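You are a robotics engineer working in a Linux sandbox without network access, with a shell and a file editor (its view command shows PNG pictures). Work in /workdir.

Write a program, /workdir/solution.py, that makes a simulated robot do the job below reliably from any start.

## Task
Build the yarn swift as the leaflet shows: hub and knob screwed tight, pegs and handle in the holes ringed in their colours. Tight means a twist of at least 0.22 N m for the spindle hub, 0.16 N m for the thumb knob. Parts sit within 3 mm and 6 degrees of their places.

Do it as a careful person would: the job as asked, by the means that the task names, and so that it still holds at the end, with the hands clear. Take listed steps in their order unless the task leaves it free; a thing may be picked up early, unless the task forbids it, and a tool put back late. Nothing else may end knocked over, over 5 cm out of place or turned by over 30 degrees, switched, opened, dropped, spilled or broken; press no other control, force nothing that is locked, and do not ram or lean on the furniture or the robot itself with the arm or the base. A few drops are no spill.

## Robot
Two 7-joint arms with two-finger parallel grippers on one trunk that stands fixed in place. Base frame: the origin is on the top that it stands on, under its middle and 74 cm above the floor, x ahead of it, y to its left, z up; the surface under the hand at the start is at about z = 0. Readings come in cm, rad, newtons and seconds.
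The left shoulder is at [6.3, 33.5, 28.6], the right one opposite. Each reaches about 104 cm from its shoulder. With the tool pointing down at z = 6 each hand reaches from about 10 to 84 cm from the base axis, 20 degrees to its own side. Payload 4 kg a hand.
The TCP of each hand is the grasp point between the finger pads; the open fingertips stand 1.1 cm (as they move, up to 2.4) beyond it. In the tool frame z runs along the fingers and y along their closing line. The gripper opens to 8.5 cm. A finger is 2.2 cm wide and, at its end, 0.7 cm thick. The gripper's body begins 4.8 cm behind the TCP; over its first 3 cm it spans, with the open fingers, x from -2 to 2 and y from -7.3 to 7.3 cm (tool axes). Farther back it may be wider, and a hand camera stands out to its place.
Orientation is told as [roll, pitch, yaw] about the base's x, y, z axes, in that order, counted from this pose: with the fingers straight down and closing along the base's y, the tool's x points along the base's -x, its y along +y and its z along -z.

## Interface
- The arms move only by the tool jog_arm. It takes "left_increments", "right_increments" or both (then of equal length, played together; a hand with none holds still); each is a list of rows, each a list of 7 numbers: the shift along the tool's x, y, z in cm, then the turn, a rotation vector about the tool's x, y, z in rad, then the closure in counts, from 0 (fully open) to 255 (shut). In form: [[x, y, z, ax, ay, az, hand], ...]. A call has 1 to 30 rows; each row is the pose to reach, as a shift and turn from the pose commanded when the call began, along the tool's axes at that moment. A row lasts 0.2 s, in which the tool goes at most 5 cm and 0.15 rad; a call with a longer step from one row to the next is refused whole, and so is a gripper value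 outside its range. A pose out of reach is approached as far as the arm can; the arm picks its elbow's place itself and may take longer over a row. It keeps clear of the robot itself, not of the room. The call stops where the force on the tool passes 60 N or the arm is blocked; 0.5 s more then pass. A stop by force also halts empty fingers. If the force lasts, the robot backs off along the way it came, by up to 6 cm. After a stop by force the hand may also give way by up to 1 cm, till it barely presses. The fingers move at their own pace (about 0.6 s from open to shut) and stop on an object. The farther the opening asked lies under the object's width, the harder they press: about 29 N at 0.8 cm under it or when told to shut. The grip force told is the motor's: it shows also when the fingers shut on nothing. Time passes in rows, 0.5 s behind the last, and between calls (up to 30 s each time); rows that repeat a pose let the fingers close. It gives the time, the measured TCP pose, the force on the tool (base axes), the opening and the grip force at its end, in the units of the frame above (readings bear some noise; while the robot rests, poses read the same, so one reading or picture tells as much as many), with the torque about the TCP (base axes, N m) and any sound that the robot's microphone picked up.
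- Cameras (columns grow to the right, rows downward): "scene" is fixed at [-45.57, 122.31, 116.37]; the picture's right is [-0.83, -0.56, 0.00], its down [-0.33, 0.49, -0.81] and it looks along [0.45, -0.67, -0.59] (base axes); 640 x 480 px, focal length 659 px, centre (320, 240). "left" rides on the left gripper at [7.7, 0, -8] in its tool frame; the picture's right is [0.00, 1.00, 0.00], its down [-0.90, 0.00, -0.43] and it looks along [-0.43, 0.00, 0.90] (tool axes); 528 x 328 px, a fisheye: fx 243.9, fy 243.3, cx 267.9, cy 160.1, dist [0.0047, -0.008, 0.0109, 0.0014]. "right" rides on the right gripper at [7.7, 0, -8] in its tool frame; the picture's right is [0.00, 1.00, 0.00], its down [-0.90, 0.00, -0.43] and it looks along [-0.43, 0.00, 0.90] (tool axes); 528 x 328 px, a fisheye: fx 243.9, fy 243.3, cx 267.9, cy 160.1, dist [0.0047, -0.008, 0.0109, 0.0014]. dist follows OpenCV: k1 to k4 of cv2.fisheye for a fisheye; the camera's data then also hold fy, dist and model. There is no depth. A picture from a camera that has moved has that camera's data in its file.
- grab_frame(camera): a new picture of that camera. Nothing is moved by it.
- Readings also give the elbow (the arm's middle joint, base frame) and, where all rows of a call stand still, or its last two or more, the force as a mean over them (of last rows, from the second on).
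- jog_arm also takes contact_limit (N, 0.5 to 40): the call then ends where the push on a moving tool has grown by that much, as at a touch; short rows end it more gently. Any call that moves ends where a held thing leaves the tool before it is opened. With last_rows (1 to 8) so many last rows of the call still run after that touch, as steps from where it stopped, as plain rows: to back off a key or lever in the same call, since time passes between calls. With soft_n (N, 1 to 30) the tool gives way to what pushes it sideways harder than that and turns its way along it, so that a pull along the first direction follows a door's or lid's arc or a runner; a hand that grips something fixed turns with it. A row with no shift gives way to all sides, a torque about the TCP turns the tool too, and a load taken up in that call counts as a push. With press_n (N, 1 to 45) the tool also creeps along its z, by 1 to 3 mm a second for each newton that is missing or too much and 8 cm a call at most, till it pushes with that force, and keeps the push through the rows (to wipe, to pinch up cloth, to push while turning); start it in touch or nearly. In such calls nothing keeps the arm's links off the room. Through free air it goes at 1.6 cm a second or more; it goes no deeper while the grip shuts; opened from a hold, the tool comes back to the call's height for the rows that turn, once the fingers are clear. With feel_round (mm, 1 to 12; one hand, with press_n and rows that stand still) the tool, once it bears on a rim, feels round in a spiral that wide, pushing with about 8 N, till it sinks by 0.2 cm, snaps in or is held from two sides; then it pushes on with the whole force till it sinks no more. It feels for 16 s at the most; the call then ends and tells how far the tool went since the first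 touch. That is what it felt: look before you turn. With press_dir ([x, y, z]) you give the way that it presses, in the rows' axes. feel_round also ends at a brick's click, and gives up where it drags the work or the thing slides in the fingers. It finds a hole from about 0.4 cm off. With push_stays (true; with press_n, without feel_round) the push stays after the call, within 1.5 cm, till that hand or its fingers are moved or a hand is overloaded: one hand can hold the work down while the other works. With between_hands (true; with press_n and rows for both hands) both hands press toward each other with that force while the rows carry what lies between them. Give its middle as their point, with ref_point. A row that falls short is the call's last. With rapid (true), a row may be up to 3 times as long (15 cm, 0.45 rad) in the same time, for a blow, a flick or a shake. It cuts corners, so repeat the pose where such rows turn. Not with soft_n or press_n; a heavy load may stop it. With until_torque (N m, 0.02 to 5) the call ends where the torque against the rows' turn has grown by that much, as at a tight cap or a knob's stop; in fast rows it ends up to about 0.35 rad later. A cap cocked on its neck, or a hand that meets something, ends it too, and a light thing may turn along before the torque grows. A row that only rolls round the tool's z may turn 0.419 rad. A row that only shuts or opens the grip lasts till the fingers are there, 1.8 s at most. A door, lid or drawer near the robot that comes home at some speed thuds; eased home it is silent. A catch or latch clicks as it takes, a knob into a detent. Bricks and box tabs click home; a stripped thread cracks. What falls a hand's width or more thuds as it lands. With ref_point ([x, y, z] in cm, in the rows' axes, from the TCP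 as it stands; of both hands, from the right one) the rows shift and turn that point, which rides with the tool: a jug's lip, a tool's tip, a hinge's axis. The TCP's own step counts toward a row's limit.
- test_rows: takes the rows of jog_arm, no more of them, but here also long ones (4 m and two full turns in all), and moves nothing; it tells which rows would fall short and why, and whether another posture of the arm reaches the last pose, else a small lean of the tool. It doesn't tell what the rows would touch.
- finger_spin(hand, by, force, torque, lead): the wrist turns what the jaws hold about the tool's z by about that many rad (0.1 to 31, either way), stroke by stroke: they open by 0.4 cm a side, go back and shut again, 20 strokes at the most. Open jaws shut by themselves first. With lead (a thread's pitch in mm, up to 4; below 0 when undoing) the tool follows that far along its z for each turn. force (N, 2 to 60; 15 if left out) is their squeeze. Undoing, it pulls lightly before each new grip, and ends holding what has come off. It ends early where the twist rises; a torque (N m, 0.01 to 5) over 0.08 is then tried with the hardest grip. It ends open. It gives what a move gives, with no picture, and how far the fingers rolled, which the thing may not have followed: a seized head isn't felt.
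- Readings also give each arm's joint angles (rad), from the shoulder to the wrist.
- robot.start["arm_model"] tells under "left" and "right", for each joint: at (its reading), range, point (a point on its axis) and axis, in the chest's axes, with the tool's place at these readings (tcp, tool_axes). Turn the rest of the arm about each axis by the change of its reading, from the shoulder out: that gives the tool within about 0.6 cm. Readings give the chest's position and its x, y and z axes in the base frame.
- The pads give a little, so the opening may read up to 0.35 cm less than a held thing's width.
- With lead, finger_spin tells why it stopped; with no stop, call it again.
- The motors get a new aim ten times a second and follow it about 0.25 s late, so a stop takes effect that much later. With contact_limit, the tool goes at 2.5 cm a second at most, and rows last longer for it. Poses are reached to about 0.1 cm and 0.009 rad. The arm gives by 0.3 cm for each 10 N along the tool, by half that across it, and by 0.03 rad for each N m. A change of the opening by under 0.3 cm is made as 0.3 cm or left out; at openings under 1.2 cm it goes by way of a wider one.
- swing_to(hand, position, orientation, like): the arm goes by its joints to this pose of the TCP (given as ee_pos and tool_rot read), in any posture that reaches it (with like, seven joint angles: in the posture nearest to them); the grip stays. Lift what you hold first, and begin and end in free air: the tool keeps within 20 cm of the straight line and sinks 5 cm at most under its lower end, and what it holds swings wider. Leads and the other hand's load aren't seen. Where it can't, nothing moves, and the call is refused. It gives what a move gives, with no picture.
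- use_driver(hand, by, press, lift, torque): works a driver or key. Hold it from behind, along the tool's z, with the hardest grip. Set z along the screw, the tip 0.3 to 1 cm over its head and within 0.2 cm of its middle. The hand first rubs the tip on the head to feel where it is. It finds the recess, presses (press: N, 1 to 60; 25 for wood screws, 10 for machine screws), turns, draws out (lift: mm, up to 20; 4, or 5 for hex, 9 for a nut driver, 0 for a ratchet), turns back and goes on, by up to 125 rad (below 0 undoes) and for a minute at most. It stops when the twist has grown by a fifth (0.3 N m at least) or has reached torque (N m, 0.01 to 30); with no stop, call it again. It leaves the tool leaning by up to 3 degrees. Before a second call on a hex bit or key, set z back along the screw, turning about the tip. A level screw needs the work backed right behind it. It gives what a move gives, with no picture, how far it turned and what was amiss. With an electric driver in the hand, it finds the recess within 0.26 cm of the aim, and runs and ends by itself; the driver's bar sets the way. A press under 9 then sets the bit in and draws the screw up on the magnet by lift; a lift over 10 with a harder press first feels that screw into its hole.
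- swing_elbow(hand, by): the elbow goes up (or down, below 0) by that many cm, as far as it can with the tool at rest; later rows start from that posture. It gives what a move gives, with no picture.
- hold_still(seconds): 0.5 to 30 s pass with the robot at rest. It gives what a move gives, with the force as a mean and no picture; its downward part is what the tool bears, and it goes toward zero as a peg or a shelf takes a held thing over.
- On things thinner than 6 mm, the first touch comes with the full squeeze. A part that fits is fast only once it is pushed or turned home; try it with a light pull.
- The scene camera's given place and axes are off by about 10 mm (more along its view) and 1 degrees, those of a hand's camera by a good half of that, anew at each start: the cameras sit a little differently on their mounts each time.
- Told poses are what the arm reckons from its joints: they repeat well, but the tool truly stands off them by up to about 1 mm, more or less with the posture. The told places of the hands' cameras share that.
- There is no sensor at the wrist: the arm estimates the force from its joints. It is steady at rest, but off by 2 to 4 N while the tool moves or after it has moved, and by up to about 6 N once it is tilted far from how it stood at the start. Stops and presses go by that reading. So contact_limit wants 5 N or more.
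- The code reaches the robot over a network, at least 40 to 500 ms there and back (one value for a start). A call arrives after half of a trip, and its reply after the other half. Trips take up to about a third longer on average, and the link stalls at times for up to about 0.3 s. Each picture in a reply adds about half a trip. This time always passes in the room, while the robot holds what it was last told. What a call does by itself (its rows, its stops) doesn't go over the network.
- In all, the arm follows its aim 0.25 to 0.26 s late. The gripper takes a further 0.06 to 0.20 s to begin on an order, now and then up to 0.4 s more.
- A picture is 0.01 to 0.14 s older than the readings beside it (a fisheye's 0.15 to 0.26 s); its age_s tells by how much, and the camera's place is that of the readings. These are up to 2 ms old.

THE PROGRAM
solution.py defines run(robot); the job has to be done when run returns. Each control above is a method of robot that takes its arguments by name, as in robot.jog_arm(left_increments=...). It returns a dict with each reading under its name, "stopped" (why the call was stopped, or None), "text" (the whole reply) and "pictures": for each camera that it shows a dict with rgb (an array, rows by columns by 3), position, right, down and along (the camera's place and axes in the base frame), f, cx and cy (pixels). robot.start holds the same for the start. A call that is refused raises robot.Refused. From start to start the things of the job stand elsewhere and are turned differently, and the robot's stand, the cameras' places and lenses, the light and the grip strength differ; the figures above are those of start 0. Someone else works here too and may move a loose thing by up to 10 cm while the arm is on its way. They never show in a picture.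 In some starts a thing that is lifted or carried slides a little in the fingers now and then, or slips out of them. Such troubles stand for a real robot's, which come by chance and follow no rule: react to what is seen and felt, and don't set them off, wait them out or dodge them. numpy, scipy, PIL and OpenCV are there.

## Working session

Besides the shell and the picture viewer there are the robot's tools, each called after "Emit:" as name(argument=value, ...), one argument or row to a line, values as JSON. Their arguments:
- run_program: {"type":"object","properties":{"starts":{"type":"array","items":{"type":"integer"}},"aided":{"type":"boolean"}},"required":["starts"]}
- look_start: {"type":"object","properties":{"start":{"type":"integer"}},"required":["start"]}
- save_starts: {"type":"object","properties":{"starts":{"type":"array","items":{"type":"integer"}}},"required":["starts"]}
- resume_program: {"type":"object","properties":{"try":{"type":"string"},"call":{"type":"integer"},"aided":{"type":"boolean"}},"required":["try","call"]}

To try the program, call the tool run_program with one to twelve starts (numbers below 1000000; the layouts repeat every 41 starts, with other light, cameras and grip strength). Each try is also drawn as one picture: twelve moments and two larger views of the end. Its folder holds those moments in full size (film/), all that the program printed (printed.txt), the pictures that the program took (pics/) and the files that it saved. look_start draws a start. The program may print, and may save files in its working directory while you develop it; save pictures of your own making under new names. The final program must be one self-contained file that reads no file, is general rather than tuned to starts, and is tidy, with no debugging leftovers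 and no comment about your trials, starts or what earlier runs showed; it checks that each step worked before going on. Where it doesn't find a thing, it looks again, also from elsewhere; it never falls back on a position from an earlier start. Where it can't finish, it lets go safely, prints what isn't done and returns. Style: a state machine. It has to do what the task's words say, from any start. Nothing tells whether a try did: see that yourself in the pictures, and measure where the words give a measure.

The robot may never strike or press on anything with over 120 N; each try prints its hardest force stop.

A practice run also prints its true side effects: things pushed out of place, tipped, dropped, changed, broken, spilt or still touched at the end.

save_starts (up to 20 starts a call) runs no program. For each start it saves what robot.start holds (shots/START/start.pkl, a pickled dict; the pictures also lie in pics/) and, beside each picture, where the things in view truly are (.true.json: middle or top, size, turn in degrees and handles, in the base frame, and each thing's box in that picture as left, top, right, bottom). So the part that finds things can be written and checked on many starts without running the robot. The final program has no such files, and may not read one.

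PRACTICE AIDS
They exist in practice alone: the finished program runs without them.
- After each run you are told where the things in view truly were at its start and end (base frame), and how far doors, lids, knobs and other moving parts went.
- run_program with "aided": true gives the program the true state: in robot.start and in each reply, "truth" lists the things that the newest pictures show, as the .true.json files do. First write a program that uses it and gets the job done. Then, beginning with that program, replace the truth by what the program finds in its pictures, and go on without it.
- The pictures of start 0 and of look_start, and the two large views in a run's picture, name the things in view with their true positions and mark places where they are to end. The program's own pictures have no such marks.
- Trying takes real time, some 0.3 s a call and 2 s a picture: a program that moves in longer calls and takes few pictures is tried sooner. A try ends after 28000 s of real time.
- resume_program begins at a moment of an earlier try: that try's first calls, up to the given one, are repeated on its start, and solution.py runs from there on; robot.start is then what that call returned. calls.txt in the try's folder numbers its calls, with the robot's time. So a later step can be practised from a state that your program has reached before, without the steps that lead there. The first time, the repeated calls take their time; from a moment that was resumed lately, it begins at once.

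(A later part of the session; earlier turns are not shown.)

```bash
cd /workdir; cat src/c_vision.py src/d_find.py
```

```text
# ---------------------------------------------------------------- pictures

# Each colour's tint (log red/green, log blue/green) runs from a washed-out to a full one, and its log brightness
# lies in a range; all are counted from the table top's.
PALETTE = {
    BLUE: ((-0.02, 0.02), (0.01, -0.01), (-1.1, 0.4)),
    GREY: ((0.085, -0.07), (0.14, -0.14), (-0.7, 1.0)),
    DARK: ((0.06, -0.03), (0.16, -0.12), (-9.0, -0.95)),
    MINT: ((0.02, -0.17), (0.04, -0.24), (-0.2, 1.0)),
    BROWN: ((0.24, -0.14), (0.43, -0.37), (-9.0, -0.35)),
    TAN: ((0.25, -0.31), (0.35, -0.49), (-1.1, 0.4)),
    YELLOW: ((0.215, -0.53), (0.28, -0.9), (-1.5, 0.4)),
    GREEN: ((-0.2, -0.32), (-0.6, -0.68), (-9.0, -0.3)),
    TEAL: ((-0.35, -0.05), (-1.0, -0.02), (-9.0, -0.3)),
    RED: ((0.6, -0.03), (1.3, -0.15), (-9.0, -0.3)),
}

# LOOKS_LIKE[colour, label]: a surface of that colour may get that label in a picture.
LOOKS_LIKE = np.eye(NOTHING + 1, dtype=bool)
LOOKS_LIKE[STEEL, [GREY, DARK]] = True


def sample(image, pixels, interpolation=cv2.INTER_LINEAR, outside=0):
    """The image's values at a two-dimensional array of pixels."""
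    return cv2.remap(image, pixels.astype(np.float32), None, interpolation, borderValue=outside)


class View:
    """One picture of a hand camera, with each pixel labelled by its colour."""

    def __init__(self, picture, hand):
        self.hand = hand
        self.told_camera = camera_pose(picture)
        self.tool = self.told_camera @ inverse(hand.told_mount)
        self.focal = np.array([picture["f"], picture["fy"]])
        self.centre = np.array([picture["cx"], picture["cy"]])
        self.distortion = np.r_[np.array(picture["dist"])[::-1], 1.0]
        self.rgb = np.asarray(picture["rgb"], np.float32)
        self.fingers = (finger_solids(hand.opening), self.tool)
        red, green, blue = np.log(cv2.GaussianBlur(self.rgb, (0, 0), 0.8) + 5).transpose(2, 0, 1)
        self.tints = np.dstack([red - green, blue - green, (red + green + blue) / 3])
        rows, columns = np.indices(red.shape)
        self.in_lens = np.hypot(columns - self.centre[0], rows - self.centre[1]) < 258
        self.contrast = cv2.GaussianBlur(np.abs(self.tints[..., 2] - cv2.GaussianBlur(self.tints[..., 2], (0, 0), 2.0)), (0, 0), 1.0)
        self.labels, self.near_green = None, None

    @property
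    def camera(self):
        return self.told_camera @ self.hand.correction

    @property
    def eye(self):
        return self.camera[:3, 3]

    def project(self, points, camera=None):
        local = apply(inverse(self.camera if camera is None else camera), points)
        radius = np.maximum(np.hypot(local[..., 0], local[..., 1]), 1e-9)
        angle = np.arctan2(radius, local[..., 2])
        scale = angle * np.polyval(self.distortion, np.minimum(angle, 1.3) ** 2) / radius
        return local[..., :2] * scale[..., None] * self.focal + self.centre

    def table_tints(self):
        """The tints seen in front of the robot, where most of the picture is table top."""
        x, y = np.meshgrid(np.arange(10, 46, 0.5), np.arange(-25, 25, 0.5))
        pixels = self.project(np.dstack([x, y, 0 * x]))
        seen = sample(self.unhidden([self.fingers]).astype(np.uint8), pixels, cv2.INTER_NEAREST) > 0
        return sample(self.tints, pixels)[seen]

    def label(self):
        """Label the pixels, taking the table top as the measure of colour cast and of brightness."""
        self.tints[..., :2] -= self.hand.table_tint
        clear = self.unhidden([self.fingers])
        brightness = self.tints[..., 2]
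        table = (clear & (norm(self.tints[..., :2]) < 0.05)).astype(np.float32)
        usual = np.percentile(brightness[table > 0 if table.sum() > 500 else clear], 60)
        table *= np.abs(brightness - usual) < 0.5
        total, weight = (cv2.blur(cv2.blur(a, (91, 91)), (91, 91)) for a in (table * brightness, table))
        brightness -= (total + 0.05 * usual) / (weight + 0.05)
        distances = []
        for pale, full, levels in PALETTE.values():
            (da, db), a, b = np.subtract(full, pale).tolist(), self.tints[..., 0] - pale[0], self.tints[..., 1] - pale[1]
            share = np.clip((a * da + b * db) / (da * da + db * db), 0, 1)
            distances.append((a - share * da) ** 2 + (b - share * db) ** 2 + (0.2 * (brightness - np.clip(brightness, *levels))) ** 2)
        self.labels = np.where(clear, np.array(list(PALETTE))[np.argmin(distances, 0)], HIDDEN).astype(np.uint8)
        self.near_green = cv2.dilate((self.labels == GREEN).astype(np.uint8), np.ones((7, 7), np.uint8))
        return self

    def unhidden(self, bodies):
        """The pixels that none of the bodies covers."""
        covered = np.zeros(self.in_lens.shape, np.uint8)
        for solids, T in bodies:
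            eye = apply(inverse(T), self.eye)
            for solid in solids:
                pixels = self.project(apply(T, solid.outline(eye, 0.01)[0]))
                if len(pixels) > 2 and not solid.is_mark:
                    around = pixels - pixels.mean(0)
                    cv2.fillPoly(covered, [pixels[np.argsort(np.arctan2(*around.T))].round().astype(np.int32)], 1)
        return self.in_lens & (cv2.dilate(covered, np.ones((3, 3), np.uint8)) == 0)

    def labels_at(self, pixels):
        return sample(self.labels, pixels, cv2.INTER_NEAREST, HIDDEN)

    def meets(self, points, bodies):
        """Colour and solid of what the sight lines through the points meet first."""
        rays = points - self.eye
        return cast(self.eye, rays / norm(rays)[:, None], bodies + [self.fingers])


def camera_pose(picture):
    axes = np.array([picture["right"], picture["down"], picture["along"]], float).T
    return pose(picture["position"], Rotation.from_matrix(axes).as_matrix())


def table_tint(views):
    """The tint of the table top in one camera's pictures: the densest cluster among the bluer tints."""
    tints = np.vstack([view.table_tints() for view in views])[:, :2]
    blueness = tints[:, 1] - tints[:, 0]
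    tint = np.median(tints[blueness >= np.median(blueness)], 0)
    for _ in range(5):
        tint = tints[norm(tints - tint) < 0.05].mean(0)
    return tint


# ---------------------------------------------------------------- fitting shapes to pictures

class Outline:
    """The visible outline of one part in one view, and where the picture shows it."""

    def __init__(self, view, part, others, reach):
        self.view, self.part = view, part
        self.points, self.normals, self.found = np.zeros((0, 3)), np.zeros((0, 2)), np.zeros((0, 2))
        points, outward, colours, self.expected = self.visible(others)
        if not self.expected:
            return
        pixels = view.project(points)
        normals = view.project(points + 0.01 * outward) - pixels
        scale = norm(normals) / 0.01
        normals /= norm(normals)[:, None]
        offset, valid, self.expected = self.search(pixels, normals, colours, np.maximum(reach * scale, 2.5))
        self.points = apply(inverse(part.pose), points[valid])
        self.normals, self.found = normals[valid], (pixels + offset[:, None] * normals)[valid]

    def visible(self, others):
        """Outline points that nothing covers and that have another colour beyond them."""
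        view, part = self.view, self.part
        eye = apply(inverse(part.pose), view.eye)
        pieces = [(solid, *solid.outline(eye, 0.008 if solid.radius < 2 else 0.016)) for solid in part.shape.solids
                  if solid.radius / norm(solid.centre - eye) > 0.016]
        if not pieces:
            return None, None, None, 0
        points = apply(part.pose, np.vstack([p for _, p, _ in pieces]))
        outward = np.vstack([o for _, _, o in pieces]) @ part.pose[:3, :3].T
        colours, solids = (np.concatenate([np.full(len(p), f(solid)) for solid, p, _ in pieces]) for f in (lambda s: s.colour, id))
        keep = view.labels_at(view.project(points)[None])[0] != HIDDEN if len(points) else np.zeros(0, bool)
        points, outward, colours, solids = points[keep], outward[keep], colours[keep], solids[keep]
        pixel = outward * norm(points - view.eye)[:, None] / view.focal[0]
        probes = np.vstack([points + k * pixel for k in (-2, -0.3, 0.7, 2.5)])
        distance, seen, met = (a.reshape(4, -1) for a in view.meets(probes, [part.body] + [other.body for other in others]))
        keep = ((met[1] == solids) & (seen[0] == colours) & (seen[2] != colours) & (seen[3] == seen[2]) & (seen[2] != HIDDEN)
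                & (distance[2] > distance[1] - 0.3))
        is_spot = np.isin(solids, [id(solid) for solid, _, _ in pieces if solid.is_mark and solid.colour != part.shape.colour])
        return points[keep], outward[keep], np.where(is_spot, DARK, colours)[keep], int(keep.sum())

    def search(self, pixels, normals, colours, reach):
        """Along each normal: the offset at which the colour ends, first by the labels, then to a part of a pixel."""
        view = self.view
        span = np.ceil(min(reach.max(), 40)) + 3
        steps = np.arange(-span, span + 1)
        line = pixels[:, None] + steps[:, None] * normals[:, None]
        labels = view.labels_at(line)
        inside = np.where((colours == DARK)[:, None], -sample(view.tints, line)[..., 2] / 0.4, LOOKS_LIKE[colours[:, None], labels])
        step = sum(inside[:, 2 - k:-3 - k] - inside[:, 3 + k:inside.shape[1] - 2 + k] for k in range(3)) / 3
        middle = steps[2:-3] + 0.5
        step = np.minimum(step, 1.5) * (np.abs(middle) <= reach[:, None]) * (labels[:, 5:] != HIDDEN) * (labels[:, :-5] != HIDDEN)
        best = (step * (1 - 0.3 * np.abs(middle) / reach[:, None])).argmax(1)
        valid = step[np.arange(len(best)), best] > 0.5
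        expected = int((labels[:, int(span) - 3:int(span) + 4] != HIDDEN).all(1).sum())
        offset = middle[best]
        fine = np.arange(-3.5, 3.6, 0.5)
        along = np.c_[-normals[:, 1], normals[:, 0]]
        for _ in range(2):
            line = pixels[:, None] + (offset[:, None] + fine)[..., None] * normals[:, None]
            profile = sum(sample(view.rgb, line + k * along[:, None]) for k in (-1, 0, 1))
            inner, outer = profile[:, :3].mean(1), profile[:, -3:].mean(1)
            contrast = outer - inner
            hue = outer - inner * (np.sum(outer * inner, 1) / (np.sum(inner * inner, 1) + 1))[:, None]
            contrast = np.where((norm(hue) > 0.25 * norm(contrast))[:, None], hue, contrast)
            slope = np.maximum(np.diff(np.sum(profile * contrast[:, None], 2), axis=1), 0) ** 2 + 1e-9
            slope *= np.exp(-(fine[1:] - 0.25) ** 2 / 12)
            offset = offset + np.sum(slope * (fine[1:] - 0.25), 1) / slope.sum(1)
        return offset, valid, expected

    def errors(self, part_pose, camera):
        """The distances, in pixels, between the projected outline and the one in the picture."""
        return np.sum((self.view.project(apply(part_pose, self.points), camera) - self.found) * self.normals, 1)

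    def matched(self, tolerance=1.5):
        return int(np.sum(np.abs(self.errors(self.part.pose, self.view.camera)) < tolerance))


def motion(values):
    return pose(values[:3], turn(values[3:]))


def adjust(outlines_at, groups, reaches):
    """Least squares on outlines, searched within each of the reaches in turn.

    A group is (things, frame, spread): parts that move as one about the frame, or one hand whose camera is corrected;
    spread is how far each of the six shifts and turns is expected to go, 0 for not at all. Returns the last outlines.
    """
    spread = np.array([s for _, _, s in groups], float)
    free = np.argwhere(spread > 0)
    total = np.zeros_like(spread)
    for reach in reaches:
        outlines = outlines_at(reach)
        used = [outline for outline in outlines if len(outline.points)]
        for softness in (2.0, 1.0, 0.5) if used else ():
            errors = [outline.errors(outline.part.pose, outline.view.camera) for outline in used]
            slopes = np.zeros((len(free), sum(map(len, errors))))
            for row, (g, k) in zip(slopes, free):
                things, frame, _ = groups[g]
                nudge, start = motion(np.eye(6)[k] * 1e-4), 0
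                for outline, error in zip(used, errors):
                    if outline.part in things:
                        moved = outline.errors(frame @ nudge @ inverse(frame) @ outline.part.pose, outline.view.camera)
                    else:
                        moved = outline.errors(outline.part.pose, outline.view.camera @ nudge) if outline.view.hand in things else error
                    row[start:start + len(error)] = (moved - error) / 1e-4
                    start += len(error)
            errors = np.concatenate(errors)
            weights = 0.3 / (1 + (errors / (softness * max(1.0, np.median(np.abs(errors)) * 2))) ** 2)
            stiffness = spread[spread > 0] ** -2.0
            step = np.zeros_like(spread)
            step[spread > 0] = -np.linalg.solve(slopes * weights @ slopes.T + np.diag(stiffness),
                                                slopes * weights @ errors + stiffness * total[spread > 0])
            total += step
            for (things, frame, _), values in zip(groups, step):
                for thing in things:
                    if frame is None:
                        thing.correction = thing.correction @ motion(values)
                    else:
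                        thing.pose = frame @ motion(values) @ inverse(frame) @ thing.pose
    return outlines


class Part:
    """One thing on the table; pose is None while its place isn't known."""

    def __init__(self, name, T=None):
        self.name, self.shape, self.pose = name, SHAPES[name], T
        self.last_seen = None  # where to look first while it is lost
        self.step = None  # the step that built it in
        self.hole = None  # where it stands in the peg block

    def lose(self):
        self.last_seen, self.pose, self.hole = self.middle, None, None

    @property
    def body(self):
        return self.shape.solids, self.pose

    @property
    def middle(self):
        return apply(self.pose, self.shape.middle)

    @property
    def cloud(self):
        return apply(self.pose, self.shape.cloud)

    @property
    def yaw(self):
        return azimuth(self.pose[:, 0])

    @property
    def upright(self):
        return self.pose[2, 2] > 0.95


# ---------------------------------------------------------------- finding things

TABLE_HALF = np.array([42.5, 62.5])
ON_TABLE = (3, 3, 0, 0, 0, 0.3)
MOUNT_SPREAD = (0.6, 0.6, 0.6, 0.012, 0.012, 0.012)


def fit_groups(parts, views, others, groups, reaches):
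    """Adjust the groups to the parts' outlines; returns the share of the outline that is then matched."""
    def outlines_at(reach):
        return [Outline(view, part, [other for other in everything if other is not part], reach) for view in views for part in parts]

    everything = parts + [other for other in others if other not in parts]
    outlines = adjust(outlines_at, groups, reaches)
    return sum(outline.matched() for outline in outlines) / max(20, sum(outline.expected for outline in outlines))


def fit(part, views, others, spread=ON_TABLE, reaches=(1.0, 0.4), frame=None):
    """Move the part onto its outline, about its middle unless a frame is given."""
    return fit_groups([part], views, others, [([part], pose(part.middle) if frame is None else frame, spread)], reaches)


def calibrate(parts, views, others, reaches):
    """Correct the mounts of the cameras together with the places of the parts that they see."""
    hands = {view.hand.side: view.hand for view in views}.values()
    groups = [([part], pose(part.middle), ON_TABLE) for part in parts] + [([hand], None, MOUNT_SPREAD) for hand in hands]
    return fit_groups(parts, views, others, groups, reaches)


def likeness(part, views, others):
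    """How well the pictures bear out the part at its pose, from 0 to 1, and how much of it is in sight, in views."""
    hits, counts, whole = np.zeros(3), np.zeros(3), 1e-9
    bodies = [part.body] + [other.body for other in others if other is not part]
    for view in views:
        eye = apply(inverse(part.pose), view.eye)
        inner, outer = [], []
        for solid in part.shape.solids:
            size = solid.radius / norm(solid.centre - eye)
            points, outward = solid.outline(eye, min(size / 2, 0.02))
            if size > 0.006:
                inner += [points + (solid.centre - points) * 0.6 - 0.15 * outward * (solid.radius > 2)]
                outer += [points + outward * np.maximum(0.5, 0.015 * norm(points - eye))[:, None]] * (not solid.is_mark)
        if not outer:
            continue
        inner, outer = (apply(part.pose, np.vstack(points)) for points in (inner, outer))
        points = np.vstack([inner, outer])
        pixels = view.project(points)[None]
        labels, brightness = view.labels_at(pixels)[0], sample(view.tints, pixels)[0, :, 2]
        _, colours, solids = view.meets(points, bodies)
        is_inner = np.arange(len(points)) < len(inner)
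        own = np.isin(solids, [id(solid) for solid in part.shape.solids]) & is_inner
        seen = (labels != HIDDEN) & (colours != HIDDEN)
        body = seen & own & (colours == part.shape.colour)
        if part.shape.colour == BROWN:
            body &= sample(view.near_green, pixels, cv2.INTER_NEAREST)[0] == 0
        if not body.any():
            continue
        around, detail = seen & ~is_inner & (colours != part.shape.colour), seen & own & (colours != part.shape.colour)
        same = labels == part.shape.colour
        shows_detail = np.where(colours == STEEL, (labels == GREY) | ~same & (sample(view.contrast, pixels)[0] > 0.03),
                                (labels == colours) | (brightness < np.median(brightness[body]) - 0.25))
        weight = body.sum() ** -0.5 / norm(part.middle - view.eye) ** 2
        hits += weight * np.array([(body & same).sum(), (around & ~same).sum(), (detail & shows_detail).sum()])
        counts += weight * np.array([body.sum(), around.sum(), detail.sum()])
        whole += (seen & own).sum() / len(inner)
    body, around, detail = np.where(counts > 0, hits / np.maximum(counts, 1e-12), (0, 1, 0.5))
    return body * around * (0.7 + 0.3 * detail), whole


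def stances(shape):
    """The ways in which a shape can rest on the table, the usual ones first; what is long lies along x."""
    if shape.is_turned:
        turns = [(0, 0, 0), (0, np.pi / 2, 0)] + [(np.pi, 0, 0)] * (shape.colour == TEAL)
    else:
        turns = [(0, 0, 0)] + [(np.pi / 2, 0, 0), (np.pi, 0, 0)] * int(shape.size[1] < 4)
    poses = [pose(-turn(t) @ shape.middle, turn(t)) for t in turns]
    return [shifted(T, -UP * apply(T, shape.corners)[:, 2].min()) for T in poses]


class TableMap:
    """A grid over the table on which the pictures are laid, seen from above."""

    def __init__(self, low=(-20, -95), high=(95, 95), cell=0.5):
        self.cell = cell
        x, y = np.meshgrid(*(np.arange(a, b, cell) for a, b in zip(low, high)), indexing="ij")
        self.points = np.dstack([x, y, 0 * x])

    def tally(self, views, height, colours, hidden_by=()):
        """For each cell at that height: the weights of the views that show one of the colours there, and of all that see it."""
        points = self.points + UP * height
        showing, seeing = np.zeros((2, *points.shape[:2]), np.float32)
        for view in views:
            labels = np.where(view.unhidden(hidden_by), view.labels, HIDDEN).astype(np.uint8) if hidden_by else view.labels
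            labels = sample(labels, view.project(points), cv2.INTER_NEAREST, HIDDEN)
            weight = (np.abs(view.eye[2] - height) / norm(points - view.eye)) ** 2
            showing += weight * np.isin(labels, colours)
            seeing += weight * (labels != HIDDEN)
        return showing, seeing

    def match(self, evidence, patches, yaws, count, apart):
        """The best places (score, x, y, yaw) for a pattern of weighted rectangles (weight, x range, y range)."""
        size = int(max(np.hypot(np.abs(x).max(), np.abs(y).max()) for _, x, y in patches) / self.cell) + 1
        offsets = np.dstack(np.mgrid[-size:size + 1, -size:size + 1]) * self.cell
        best, best_yaw = np.full(evidence.shape, -np.inf), np.zeros(evidence.shape)
        for yaw in yaws:
            u, v = offsets @ heading(yaw)[:2], offsets @ heading(yaw + np.pi / 2)[:2]
            masks = [(weight, (x[0] <= u) & (u <= x[1]) & (y[0] <= v) & (v <= y[1])) for weight, x, y in patches]
            kernel = sum(weight * mask / max(1, mask.sum()) for weight, mask in masks)
            score = cv2.filter2D(evidence, -1, kernel.astype(np.float32), borderType=cv2.BORDER_CONSTANT)
            best_yaw[score > best] = yaw
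            best = np.maximum(best, score)
        places = []
        for _ in range(count):
            cell = np.unravel_index(best.argmax(), best.shape)
            places.append((best[cell], *self.points[cell][:2], best_yaw[cell]))
            away = (self.points - self.points[cell]) @ turn(UP * best_yaw[cell])
            best[norm(away[..., :2] / apart) < 1] = -np.inf
        return places


def proposals(part, views, others, grid, stance):
    """Poses in that stance at which the pictures show a patch of the part's colour and size."""
    shape = part.shape
    corners = apply(stance, np.vstack([solid.corners for solid in shape.bulk if solid.colour == shape.colour]))
    low, high = corners.min(0), corners.max(0)
    half, middle = (high - low)[:2] / 2, (high + low) / 2
    is_round = shape.is_turned and abs(stance[2, 2]) > 0.9
    showing, seeing = grid.tally(views, middle[2], [shape.colour] + [GREEN] * (shape.colour == BROWN), [other.body for other in others])
    evidence = showing / (seeing + 0.05)
    patches = [(weight, (-x, x), (-y, y)) for weight, (x, y) in ((1.6, half * (0.85 if is_round else 1)), (-1.6, half + 1.2))]
    yaws = [0.0] if is_round else np.arange(0, np.pi, min(0.4, 1.2 / half.max()))
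    places = grid.match(evidence, patches, yaws, 5 if is_round or half.max() > 2 else 2, np.maximum(2.5, half))
    flips = [0] if is_round else deg(np.arange(0, 360, 15)) if half.max() < 2 else [0, np.pi]
    slides = (0, -1.5) if shape is SHAPES["upper arm"] else (0,)
    return [flat_pose(x, y, 0, yaw + flip) @ shifted(stance, -middle * (1, 1, 0) - (slide, 0, 0))
            for score, x, y, yaw in places if score > max(0.1, 0.4 * places[0][0]) for flip in flips for slide in slides]


def find(part, views, others, allowed, least, rests=None):
    """Search the views for the part in any of its rests; its pose is left at None unless it scores at least so much."""
    others, grid = [other for other in others if other is not part], TableMap()
    best = (least, None)
    for stance in rests or stances(part.shape):
        ranked = []
        for part.pose in proposals(part, views, others, grid, stance):
            if allowed(part):
                ranked.append((likeness(part, views, others)[0], part.pose))
        for _, part.pose in sorted(ranked, key=lambda entry: -entry[0])[:3]:
            near = [other for other in others if norm(other.middle - part.middle) < 10 + (other.shape.size.max() + part.shape.size.max()) / 2]
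            matched = fit(part, views, near)
            score, sight = likeness(part, views, near)
            score = (2 * score + min(matched, score + 0.2)) / 3
            trace('   ', part.name, stance[2, 2].round(), part.middle, np.degrees(part.yaw).round(), round(score, 2), round(matched, 2), round(sight, 1))  # dev
            if score > best[0] and sight > 0.3:
                best = (score, part.pose)
        if best[0] > 0.82 and best[1] is not None:
            break
        best = (best[0] + 0.02, best[1])
    part.pose = best[1]
    return best[0] if part.pose is not None else 0.0


def find_table(views):
    """The pose of the table top, its x pointing at the wall behind it."""
    grid = TableMap((-50, -110), (110, 110), 1.0)
    showing, seeing = grid.tally(views, 0, [BLUE])
    patches = [(weight, (-x, x), (-y, y)) for weight, (x, y) in ((1, TABLE_HALF), (-1, TABLE_HALF + 8))]
    _, x, y, yaw = grid.match((showing - 0.4 * seeing) / (seeing + 0.05), patches, deg(np.arange(-75, 76, 1.5)), 1, 1)[0]
    return flat_pose(x, y, 0, yaw)


def find_leaflet(views, ahead):
    """The leaflet's pose: where a piece as wide as it is cut out of the table top, its front towards the robot."""
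    grid = TableMap((25, -70), (95, 70))
    showing, seeing = grid.tally(views, 0, [BLUE])
    blue = np.minimum(2 * showing / (seeing + 0.02), 1)
    patches = [(-2, (-9.65, -7), (-21, 21)), (-1, (-9.65, 0), (-21, -18)), (-1, (-9.65, 0), (18, 21)), (-1, (-9.65, 5), (-21, 21)),
               (1, (-12.5, -9.65), (-21, 21)), (0.5, (-9.65, -3), (21, 24)), (0.5, (-9.65, -3), (-24, -21))]
    score, x, y, yaw = grid.match(blue, patches, ahead + deg(np.arange(-40, 41, 1.5)), 1, 1)[0]
    return flat_pose(x, y, 0, yaw) if score > 0.6 else None
```

```bash
cd /workdir; cat src/e_hand.py; sed -n 1,200p src/f_plan.py
```

```text
# ---------------------------------------------------------------- the hands

WRIST, UPPER_LINK, FOREARM = 30.95, 42.1, 31.4
TWIST_LOW, TWIST_HIGH = deg(45), deg(315)
FULL_OPENING, SHUT = 8.6, 255
ROW_SHIFT, ROW_TURN, ROWS = 4.0, 0.14, 30


def densify(poses, shift=ROW_SHIFT, angle=ROW_TURN):
    """The path after its first pose, in steps no longer than a row may be."""
    steps = []
    for a, b in zip(poses, poses[1:]):
        way, spin = b[:3, 3] - a[:3, 3], rotvec(inverse(a) @ b)
        count = int(max(norm(way) / shift, norm(spin) / angle)) + 1
        steps += [pose(a[:3, 3] + way * k / count, a[:3, :3] @ turn(spin * k / count)) for k in range(1, count + 1)]
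    return steps


class Hand:
    """One arm with its gripper and its camera."""

    def __init__(self, robot, side, readings):
        self.robot, self.side, self.readings = robot, side, readings
        self.sign = 1 if side == "left" else -1
        self.base = np.array([*robot.start["arm_model"][side]["point"][0][:2], 0.0])
        self.shoulder = self.base + UP * robot.start["chest position"][2]
        self.closure = 0
        self.load, self.hold = None, None
        self.told_mount = inverse(self.pose) @ camera_pose(robot.start["pictures"][side])
        self.correction, self.table_tint = np.eye(4), None

    def reading(self, name):
        return np.array(self.readings[f"{self.side}_{name}"])

    @property
    def pose(self):
        return pose(self.reading("ee_pos"), Rotation.from_euler("xyz", self.reading("tool_rot")).as_matrix() @ TOOL_DOWN)

    @property
    def opening(self):
        return float(self.reading("width"))

    def look(self):
        picture = self.robot.grab_frame(camera=self.side)
        DEV["truth"] = picture.get("truth"); DEV["pics"].append({**picture["pictures"][self.side], "hand": self.side, "truth": DEV["truth"], "st": {k: v for k, v in self.readings.items() if k not in ("pictures", "arm_model", "truth")}, "t": DEV["t"]})  # dev
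        view = View(picture["pictures"][self.side], self)
        return view if self.table_tint is None else view.label()

    # The arm's own coordinates of a tool pose: azimuth and radius about its base, height, twist, lean and bank.
    # The twist is the yaw counted from the azimuth; the last joint limits it to less than a full turn.

    def coordinates(self, T):
        yaw, lean, bank = tool_angles(T)
        out = T[:3, 3] - self.base
        return np.array([azimuth(out), norm(out[:2]), out[2], (yaw - azimuth(out)) % (2 * np.pi), lean, bank])

    def place_of(self, coordinates):
        direction, radius, height, twist, lean, bank = coordinates
        return tool_pose(self.base + heading(direction) * radius + UP * height, direction + twist, lean, bank)

    @property
    def here(self):
        """The present coordinates, the twist unwrapped as the last joint stands."""
        coordinates = self.coordinates(self.pose)
        twist = np.pi - self.sign * self.reading("joint angles")[6]
        coordinates[3] = twist + wrap(coordinates[3] - twist)
        return coordinates

    def strain(self, T):
        """How awkward a pose is for the arm with its elbow up; infinite out of reach."""
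        out = T[:3, 3] - WRIST * T[:3, 2] - self.shoulder
        distance, radius, direction = norm(out), norm(out[:2]), azimuth(out)
        if not 24.5 < distance < 72 or radius < 18 or T[2, 2] > -0.45:
            return np.inf
        dip = np.arctan2(out[2], radius) - np.arccos((FOREARM ** 2 + distance ** 2 - UPPER_LINK ** 2) / (2 * FOREARM * distance))
        forward, side = heading(direction), heading(direction + np.pi / 2)
        forearm, under = forward * np.cos(dip) + UP * np.sin(dip), forward * np.sin(dip) - UP * np.cos(dip)
        bend = np.arccos(np.clip(forearm @ T[:3, 2], -1, 1))
        strain = np.inf
        for branch in (1, -1) if bend < deg(110) else ():
            roll = np.arctan2(branch * side @ T[:3, 2], branch * under @ T[:3, 2])
            hinge = side * np.cos(roll) - under * np.sin(roll)
            twist = abs(np.arctan2(-hinge @ T[:3, 0], -hinge @ T[:3, 1]))
            if abs(roll) < deg(125 if branch > 0 else 50) and twist < deg(152):
                excess = [(distance - 64) / 5, (31 - distance) / 4, (twist - deg(110)) / deg(25), (abs(roll) - deg(30)) / deg(50)]
                strain = min(strain, np.sum(np.maximum(excess, 0) ** 2) + (branch < 0))
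        return strain

    def rows(self, poses):
        rows, start, last = [], inverse(self.pose), np.zeros(3)
        for T in poses:
            spin = rotvec(start @ T)
            last = min(spin, spin * (1 - 2 * np.pi / max(norm(spin), 1e-9)), key=lambda option: norm(option - last))
            rows.append([*map(float, (start @ T)[:3, 3]), *map(float, last), self.closure])
        return rows

    def reaches(self, poses):
        """Whether the robot finds the whole path in reach."""
        picks = np.unique(np.linspace(0, len(poses) - 1, ROWS).round().astype(int))
        try:
            text = self.robot.test_rows(**{f"{self.side}_increments": self.rows([poses[k] for k in picks])})["text"]
        except self.robot.Refused as refusal:
            note("test_rows refused", refusal)  # dev
            return False
        if "every row is in reach" not in text: note("test_rows", text[:300])  # dev
        return "every row is in reach" in text

    def jog(self, rows, **options):
        return jog({self: rows}, **options)

    def follow(self, poses, shift=ROW_SHIFT, angle=ROW_TURN):
        """Move through free air, and come to rest."""
        follow({self: densify([self.pose, *poses], shift, angle)})

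    def probe(self, T, force, shift=0.3):
        """Move to the pose, but stop at a touch; returns how far the tool stands above it."""
        for first in range(3):
            poses = densify([self.pose, T], shift)
            if self.jog(self.rows(poses[:ROWS]), contact_limit=force) or len(poses) <= ROWS:
                break
        return self.pose[2, 3] - T[2, 3]

    def open(self, opening):
        """Set the opening, without moving the tool."""
        self.load = None
        closure = int(np.clip(round(SHUT * (1 - opening / FULL_OPENING)), 0, SHUT))
        if closure != self.closure:
            self.closure = closure
            self.jog([[0] * 6 + [closure]])

    def grip(self, part, width):
        """Shut the fingers on the part, and check that they stop at its width."""
        self.closure = SHUT
        self.jog([[0] * 6 + [SHUT]])
        if not -0.45 < self.opening - width < 0.4:
            raise Trouble(f"the fingers found {self.opening:.1f} cm where the {part.name} is {width:.1f} cm wide")
        self.load, self.hold, part.hole = part, inverse(self.pose) @ part.pose, None

    def carried(self):
        """Check that the load is still between the fingers, and update its pose."""
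        if self.load:
            self.load.pose = self.pose @ self.hold
            if self.opening < 0.45:
                part, self.load = self.load, None
                part.lose()
                raise Trouble(f"the {part.name} slipped out of the fingers")


def jog(rows, **options):
    """One call of jog_arm, with rows for one hand or both; returns why it ended early, or None."""
    first = next(iter(rows))
    reply = first.robot.jog_arm(**{f"{hand.side}_increments": rows[hand] for hand in rows}, **options)
    first.readings.update(reply)
    DEV["t"] = reply["time_s"]  # dev
    if reply["stopped"] or options.get("feel_round") or "out of reach" in reply["text"]: note("   |", [l.split("; the commanded")[0][:130] for l in reply["text"].split("\n") if not l.startswith(("time_s", "left_", "right_", "chest"))], "z", first.pose[2, 3], "F", first.reading("ft_force"))  # dev
    for hand in rows:
        hand.carried()
    return reply["stopped"] or ("out of reach" if "out of reach" in reply["text"] else None)


def follow(paths):
    """Play the hands' paths together, with two rows of rest at the end."""
    count = max(map(len, paths.values())) + 2
    for first in range(0, count, ROWS):
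        picks = range(first, min(first + ROWS, count))
        stop = jog({hand: hand.rows([path[min(k, len(path) - 1)] for k in picks]) for hand, path in paths.items()})
        if stop:
            raise Trouble(f"the arm stopped short ({stop})")

# ---------------------------------------------------------------- the leaflet's steps

class Step(NamedTuple):
    part: str
    on: str  # the part by which its place is told
    place: np.ndarray
    entry: float = 0.0  # how far above its place it first meets the work
    thread: float = 0.0  # how far above its place it rests before it is screwed down
    tight: float = 0.0


HUB_TOP = FOOT_HEIGHT + HUB_HEIGHT
ARM_LEVEL = HUB_TOP + RING_HEIGHT
KNOB_LEVEL = ARM_LEVEL + ARM_HEIGHT + RING_HEIGHT
SPINDLE_TOP = FOOT_HEIGHT + SPINDLE_LENGTH

STEPS = [
    Step("studded foot bar", "site", np.eye(4)),
    Step("cross foot bar", "studded foot bar", flat_pose(0, 0, 0, np.pi / 2), STUD_TOP - FOOT_HEIGHT / 2),
    Step("spindle hub", "studded foot bar", flat_pose(0, 0, FOOT_HEIGHT), STUD_TOP - FOOT_HEIGHT, 0.7, 0.22),
    Step("bearing ring", "studded foot bar", flat_pose(0, 0, HUB_TOP), SPINDLE_TOP - HUB_TOP),
    Step("lower arm", "studded foot bar", flat_pose(0, 0, ARM_LEVEL), SPINDLE_TOP - ARM_LEVEL),
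    Step("upper arm", "lower arm", flat_pose(0, 0, 0, np.pi / 2), SPINDLE_TOP - ARM_LEVEL - ARM_HEIGHT / 2),
    Step("bearing ring", "studded foot bar", flat_pose(0, 0, KNOB_LEVEL - RING_HEIGHT), SPINDLE_TOP - KNOB_LEVEL + RING_HEIGHT),
    Step("thumb knob", "studded foot bar", flat_pose(0, 0, KNOB_LEVEL), SPINDLE_TOP - KNOB_LEVEL, 0.85, 0.16),
    *[Step("skein peg", arm, flat_pose(side * PEG_HOLE, 0, ARM_HEIGHT - TENON), TENON)
      for arm in ("lower arm", "upper arm") for side in (1, -1)],
    Step("winding handle", "upper arm", flat_pose(HANDLE_HOLE, 0, ARM_HEIGHT - TENON), TENON),
]

# The half sizes that the four bars cover, seen from above in the site's axes, in the order in which they are built.
FOOTPRINTS = {"studded foot bar": (13, 1.8), "cross foot bar": (1.8, 13), "lower arm": (20, 1.5), "upper arm": (1.5, 20)}
# How many of these bars are built while a thing still has to be kept clear of them; four for all others.
BARS_BEFORE = {"studded foot bar": 0, "cross foot bar": 1, "spindle hub": 2, "lower arm": 2, "peg block": 2, "upper arm": 3}


# ---------------------------------------------------------------- grasps

# Each part's width between the pads, and the levels on the standing part between which the pads hold it.
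GRIPS = {"studded foot bar": (3.6, 0.5, 2.7), "cross foot bar": (3.6, 0.5, 2.7), "lower arm": (3.0, 0.35, 2.2),
         "upper arm": (3.0, 0.35, 2.2), "spindle hub": (3.58, 1.3, 3.0), "bearing ring": (3.1, 0.1, 0.8),
         "thumb knob": (3.4, 0.3, 1.9), "skein peg": (1.4, 3.6, 7.0), "winding handle": (2.2, 2.7, 4.7)}
LYING_GRIPS = {"spindle hub": (1.7, 1.4), "bearing ring": (0.4, 0.6), "thumb knob": (1.2, 0.9), "skein peg": (5.0, 1.0),
               "winding handle": (3.7, 1.0)}
LYING_LEANS = {-45: 0.8, -35: 0.3, -28: 1.5, -15: 0.5, 0: 0.0, 15: 0.5, 45: 0.3, 55: 0.0}
LOOK_HEIGHT = 7.0


class Grasp(NamedTuple):
    tool: np.ndarray
    width: float
    cost: float


class Move(NamedTuple):
    """A part, who takes it and how, and where it is to go."""
    part: Part
    hand: Hand
    hold: np.ndarray  # the part's pose in the tool frame
    width: float
    opening: float
    goal: np.ndarray = None


def pad_pose(centre, yaw, lean, width, lowest, band):
    """The tool pose whose pads reach down to the lowest level and, within the band of levels, are centred on the point."""
    x, z = np.meshgrid(np.linspace(-1.1, 1.1, 23), fingertip(width) - np.linspace(0, 3.0, 31))
    T = tool_pose((0, 0, 0), yaw, lean)
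    pad = apply(T, np.c_[x.ravel(), 0 * x.ravel(), z.ravel()])
    lift = lowest - pad[:, 2].min()
    middle = pad[(band[0] <= pad[:, 2] + lift) & (pad[:, 2] + lift <= band[1])].mean(0)
    return shifted(T, (centre[0] - middle[0], centre[1] - middle[1], lift))


def grasps(part):
    """The ways to take hold of the part as it lies."""
    width, low, high = GRIPS[part.name]
    origin, axis = part.pose[:3, 3], part.pose[:3, 2]
    if part.shape.is_turned and abs(axis[2]) < 0.7:
        along, depth = LYING_GRIPS[part.name]
        centre = origin + along * axis
        return [Grasp(pad_pose(centre, azimuth(axis) + flip, deg(lean), width, max(0.12, centre[2] - depth), centre[2] + np.array([-0.2, 0.2])),
                      width, cost) for flip in (0, np.pi) for lean, cost in LYING_LEANS.items()]
    floor = part.cloud[:, 2].min()
    if not part.shape.is_turned:
        width = width if abs(axis[2]) > 0.7 else part.shape.boxes[0, 1, 2]
        ways = [(part.middle + heading(part.yaw + flip) * offset, part.yaw + flip, lean, cost + (lean / 22) ** 2)
                for flip in (0, np.pi) for offset, cost in ((3.5, 0), (5.0, 0.7), (-3.5, 1.0), (7.0, 3.0), (-6.0, 3.0)) for lean in (0, -15, 15, -30, 30)]
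    else:
        yaws = part.yaw + deg(np.arange(0, 360, 45 if part.name == "thumb knob" else 15))
        leans = (0, -15, 15, -28, 28, -40, 40) if axis[2] > 0 else (-45, 45, -35, 55)
        ways = [(origin, yaw, lean, (lean / 20) ** 2 * (axis[2] > 0)) for yaw in yaws for lean in leans]
    band = (floor + low, floor + high)
    return [Grasp(pad_pose(centre, yaw, deg(lean), width, band[0], band), width, cost) for centre, yaw, lean, cost in ways]


def righted(T, angle=0.0):
    """The rotation of T after the least turn that leaves its z axis at that angle from the vertical."""
    axis = np.cross(T[:3, 2], UP)
    return turn(axis / max(norm(axis), 1e-9) * (np.arctan2(norm(axis), T[2, 2]) - angle)) @ T[:3, :3]


def resting(shape, rotation, x, y):
    """The pose in which the shape, turned so, rests on the table with its middle over the point."""
    T = pose((0, 0, 0), rotation)
    return shifted(T, np.r_[(x, y) - apply(T, shape.middle)[:2], -apply(T, shape.corners)[:, 2].min()])


def box_gap(boxes, T, points, limit):
    """The least distance, up to the limit, from the boxes at pose T to the points (x, y, z and a margin of their own)."""
    local = (points[:, :3] - T[:3, 3]) @ T[:3, :3]
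    near = ((local > boxes[:, 0].min(0) - limit - 1) & (local < boxes[:, 1].max(0) + limit + 1)).all(1)
    outside = np.maximum(np.maximum(boxes[:, None, 0] - local[near], local[near] - boxes[:, None, 1]), 0)
    return (norm(outside) - points[near, 3]).min(initial=limit)


def box_corners(boxes, T):
    picks = np.array(list(itertools.product((0, 1), repeat=3)))
    return apply(T, boxes[:, picks, np.arange(3)].reshape(-1, 3))


def crowding(gap):
    return 6 * max(0.0, 1 - gap) ** 2 if gap > 0.12 else np.inf


def ease(hand, points):
    """A rough cost of working straight down at the points."""
    radius = norm(points[..., :2] - hand.base[:2])
    return np.where((24 < radius) & (radius < 69), np.maximum(0, np.maximum((33 - radius) / 5, (radius - 57) / 6)) ** 2, np.inf)


def rim(part):
    """A few points round the part, seen from above, and last of all its middle."""
    hull = cv2.convexHull(apply(part.pose, part.shape.corners)[:, :2].astype(np.float32))[:, 0]
    hull = np.vstack([hull, hull[:1]])
    length = np.r_[0, np.cumsum(norm(np.diff(hull, axis=0)))]
    marks = np.linspace(0, length[-1], int(length[-1] / 2) + 5)
    return np.vstack([np.c_[np.interp(marks, length, hull[:, 0]), np.interp(marks, length, hull[:, 1])], part.middle[:2]])


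def room_left(name, points, bars):
    """By how much a thing's rim, in the site's axes, keeps clear enough of those bars to be fetched; below 0 it doesn't."""
    room = np.full(points.shape[:-2], np.inf)
    for bar in bars:
        gaps = norm(np.maximum(np.abs(points) - FOOTPRINTS[bar], 0))
        room = np.minimum(room, gaps.min(-1) - 2.5)
        if "arm" in bar and name in GRIPS:
            room = np.minimum(room, gaps[..., -1] - (8.5 if name == "upper arm" else 7.0))
    return room


def bars_before(name):
    return list(FOOTPRINTS)[:BARS_BEFORE.get(name, 4)]


# ---------------------------------------------------------------- the scene and plans in it

class Scene:
    """What is known of the table and the things on it."""

    def __init__(self, hands):
        self.hands = hands
        self.table, self.site = None, None
        self.leaflet, self.block = Part("leaflet"), Part("peg block")
        self.fixtures = [self.leaflet, Part("trunk", np.eye(4))] + [Part("arm base", pose(hand.base)) for hand in hands]
        self.loose, self.built = [Part(step.part) for step in STEPS], []

    @property
    def things(self):
        return [part for part in [*self.fixtures, self.block, *self.loose, *self.built] if part.pose is not None]

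    def part(self, name):
        return next(part for part in self.built + self.loose if part.name == name)

    def place(self, step):
        return (self.site if step.on == "site" else self.part(step.on).pose) @ step.place

    def on_table(self, points, margin=0.0):
        return (np.abs((points[..., :2] - self.table[:2, 3]) @ self.table[:2, :2]) < TABLE_HALF - margin).all(-1)

    def obstacles(self, without=None):
        clouds = [(part.cloud, 0.7 * (part in self.fixtures)) for part in self.things if part is not without]
        return np.vstack([np.c_[cloud, np.full(len(cloud), margin)] for cloud, margin in clouds])

    def gap(self, boxes, T, obstacles, limit=2.0):
        """The room round the boxes at pose T: to the obstacles, the wall and whatever stands beside the table."""
        corners = apply(inverse(self.table), box_corners(boxes, T))
        beside = np.maximum(TABLE_HALF[1] + 14 - np.abs(corners[:, 1]), corners[:, 2] - 28)
        return min(box_gap(boxes, T, obstacles, limit), TABLE_HALF[0] - 2 - corners[:, 0].max(), beside.min())

    def shaft_gap(self, tool, opening, obstacles):
        """The room that the gripper has on its way straight down to the pose."""
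        boxes = gripper_boxes(opening)
        return min(self.gap(boxes, shifted(tool, UP * lift), obstacles) for lift in (0.4, 2.5, 5.0, 8.0))

    def grip_room(self, part, grasp, obstacles):
        """The cost and the opening with which the fingers best get round the part."""
        boxes = gripper_boxes(grasp.width)
        own = np.c_[part.cloud, np.zeros(len(part.cloud))]
```

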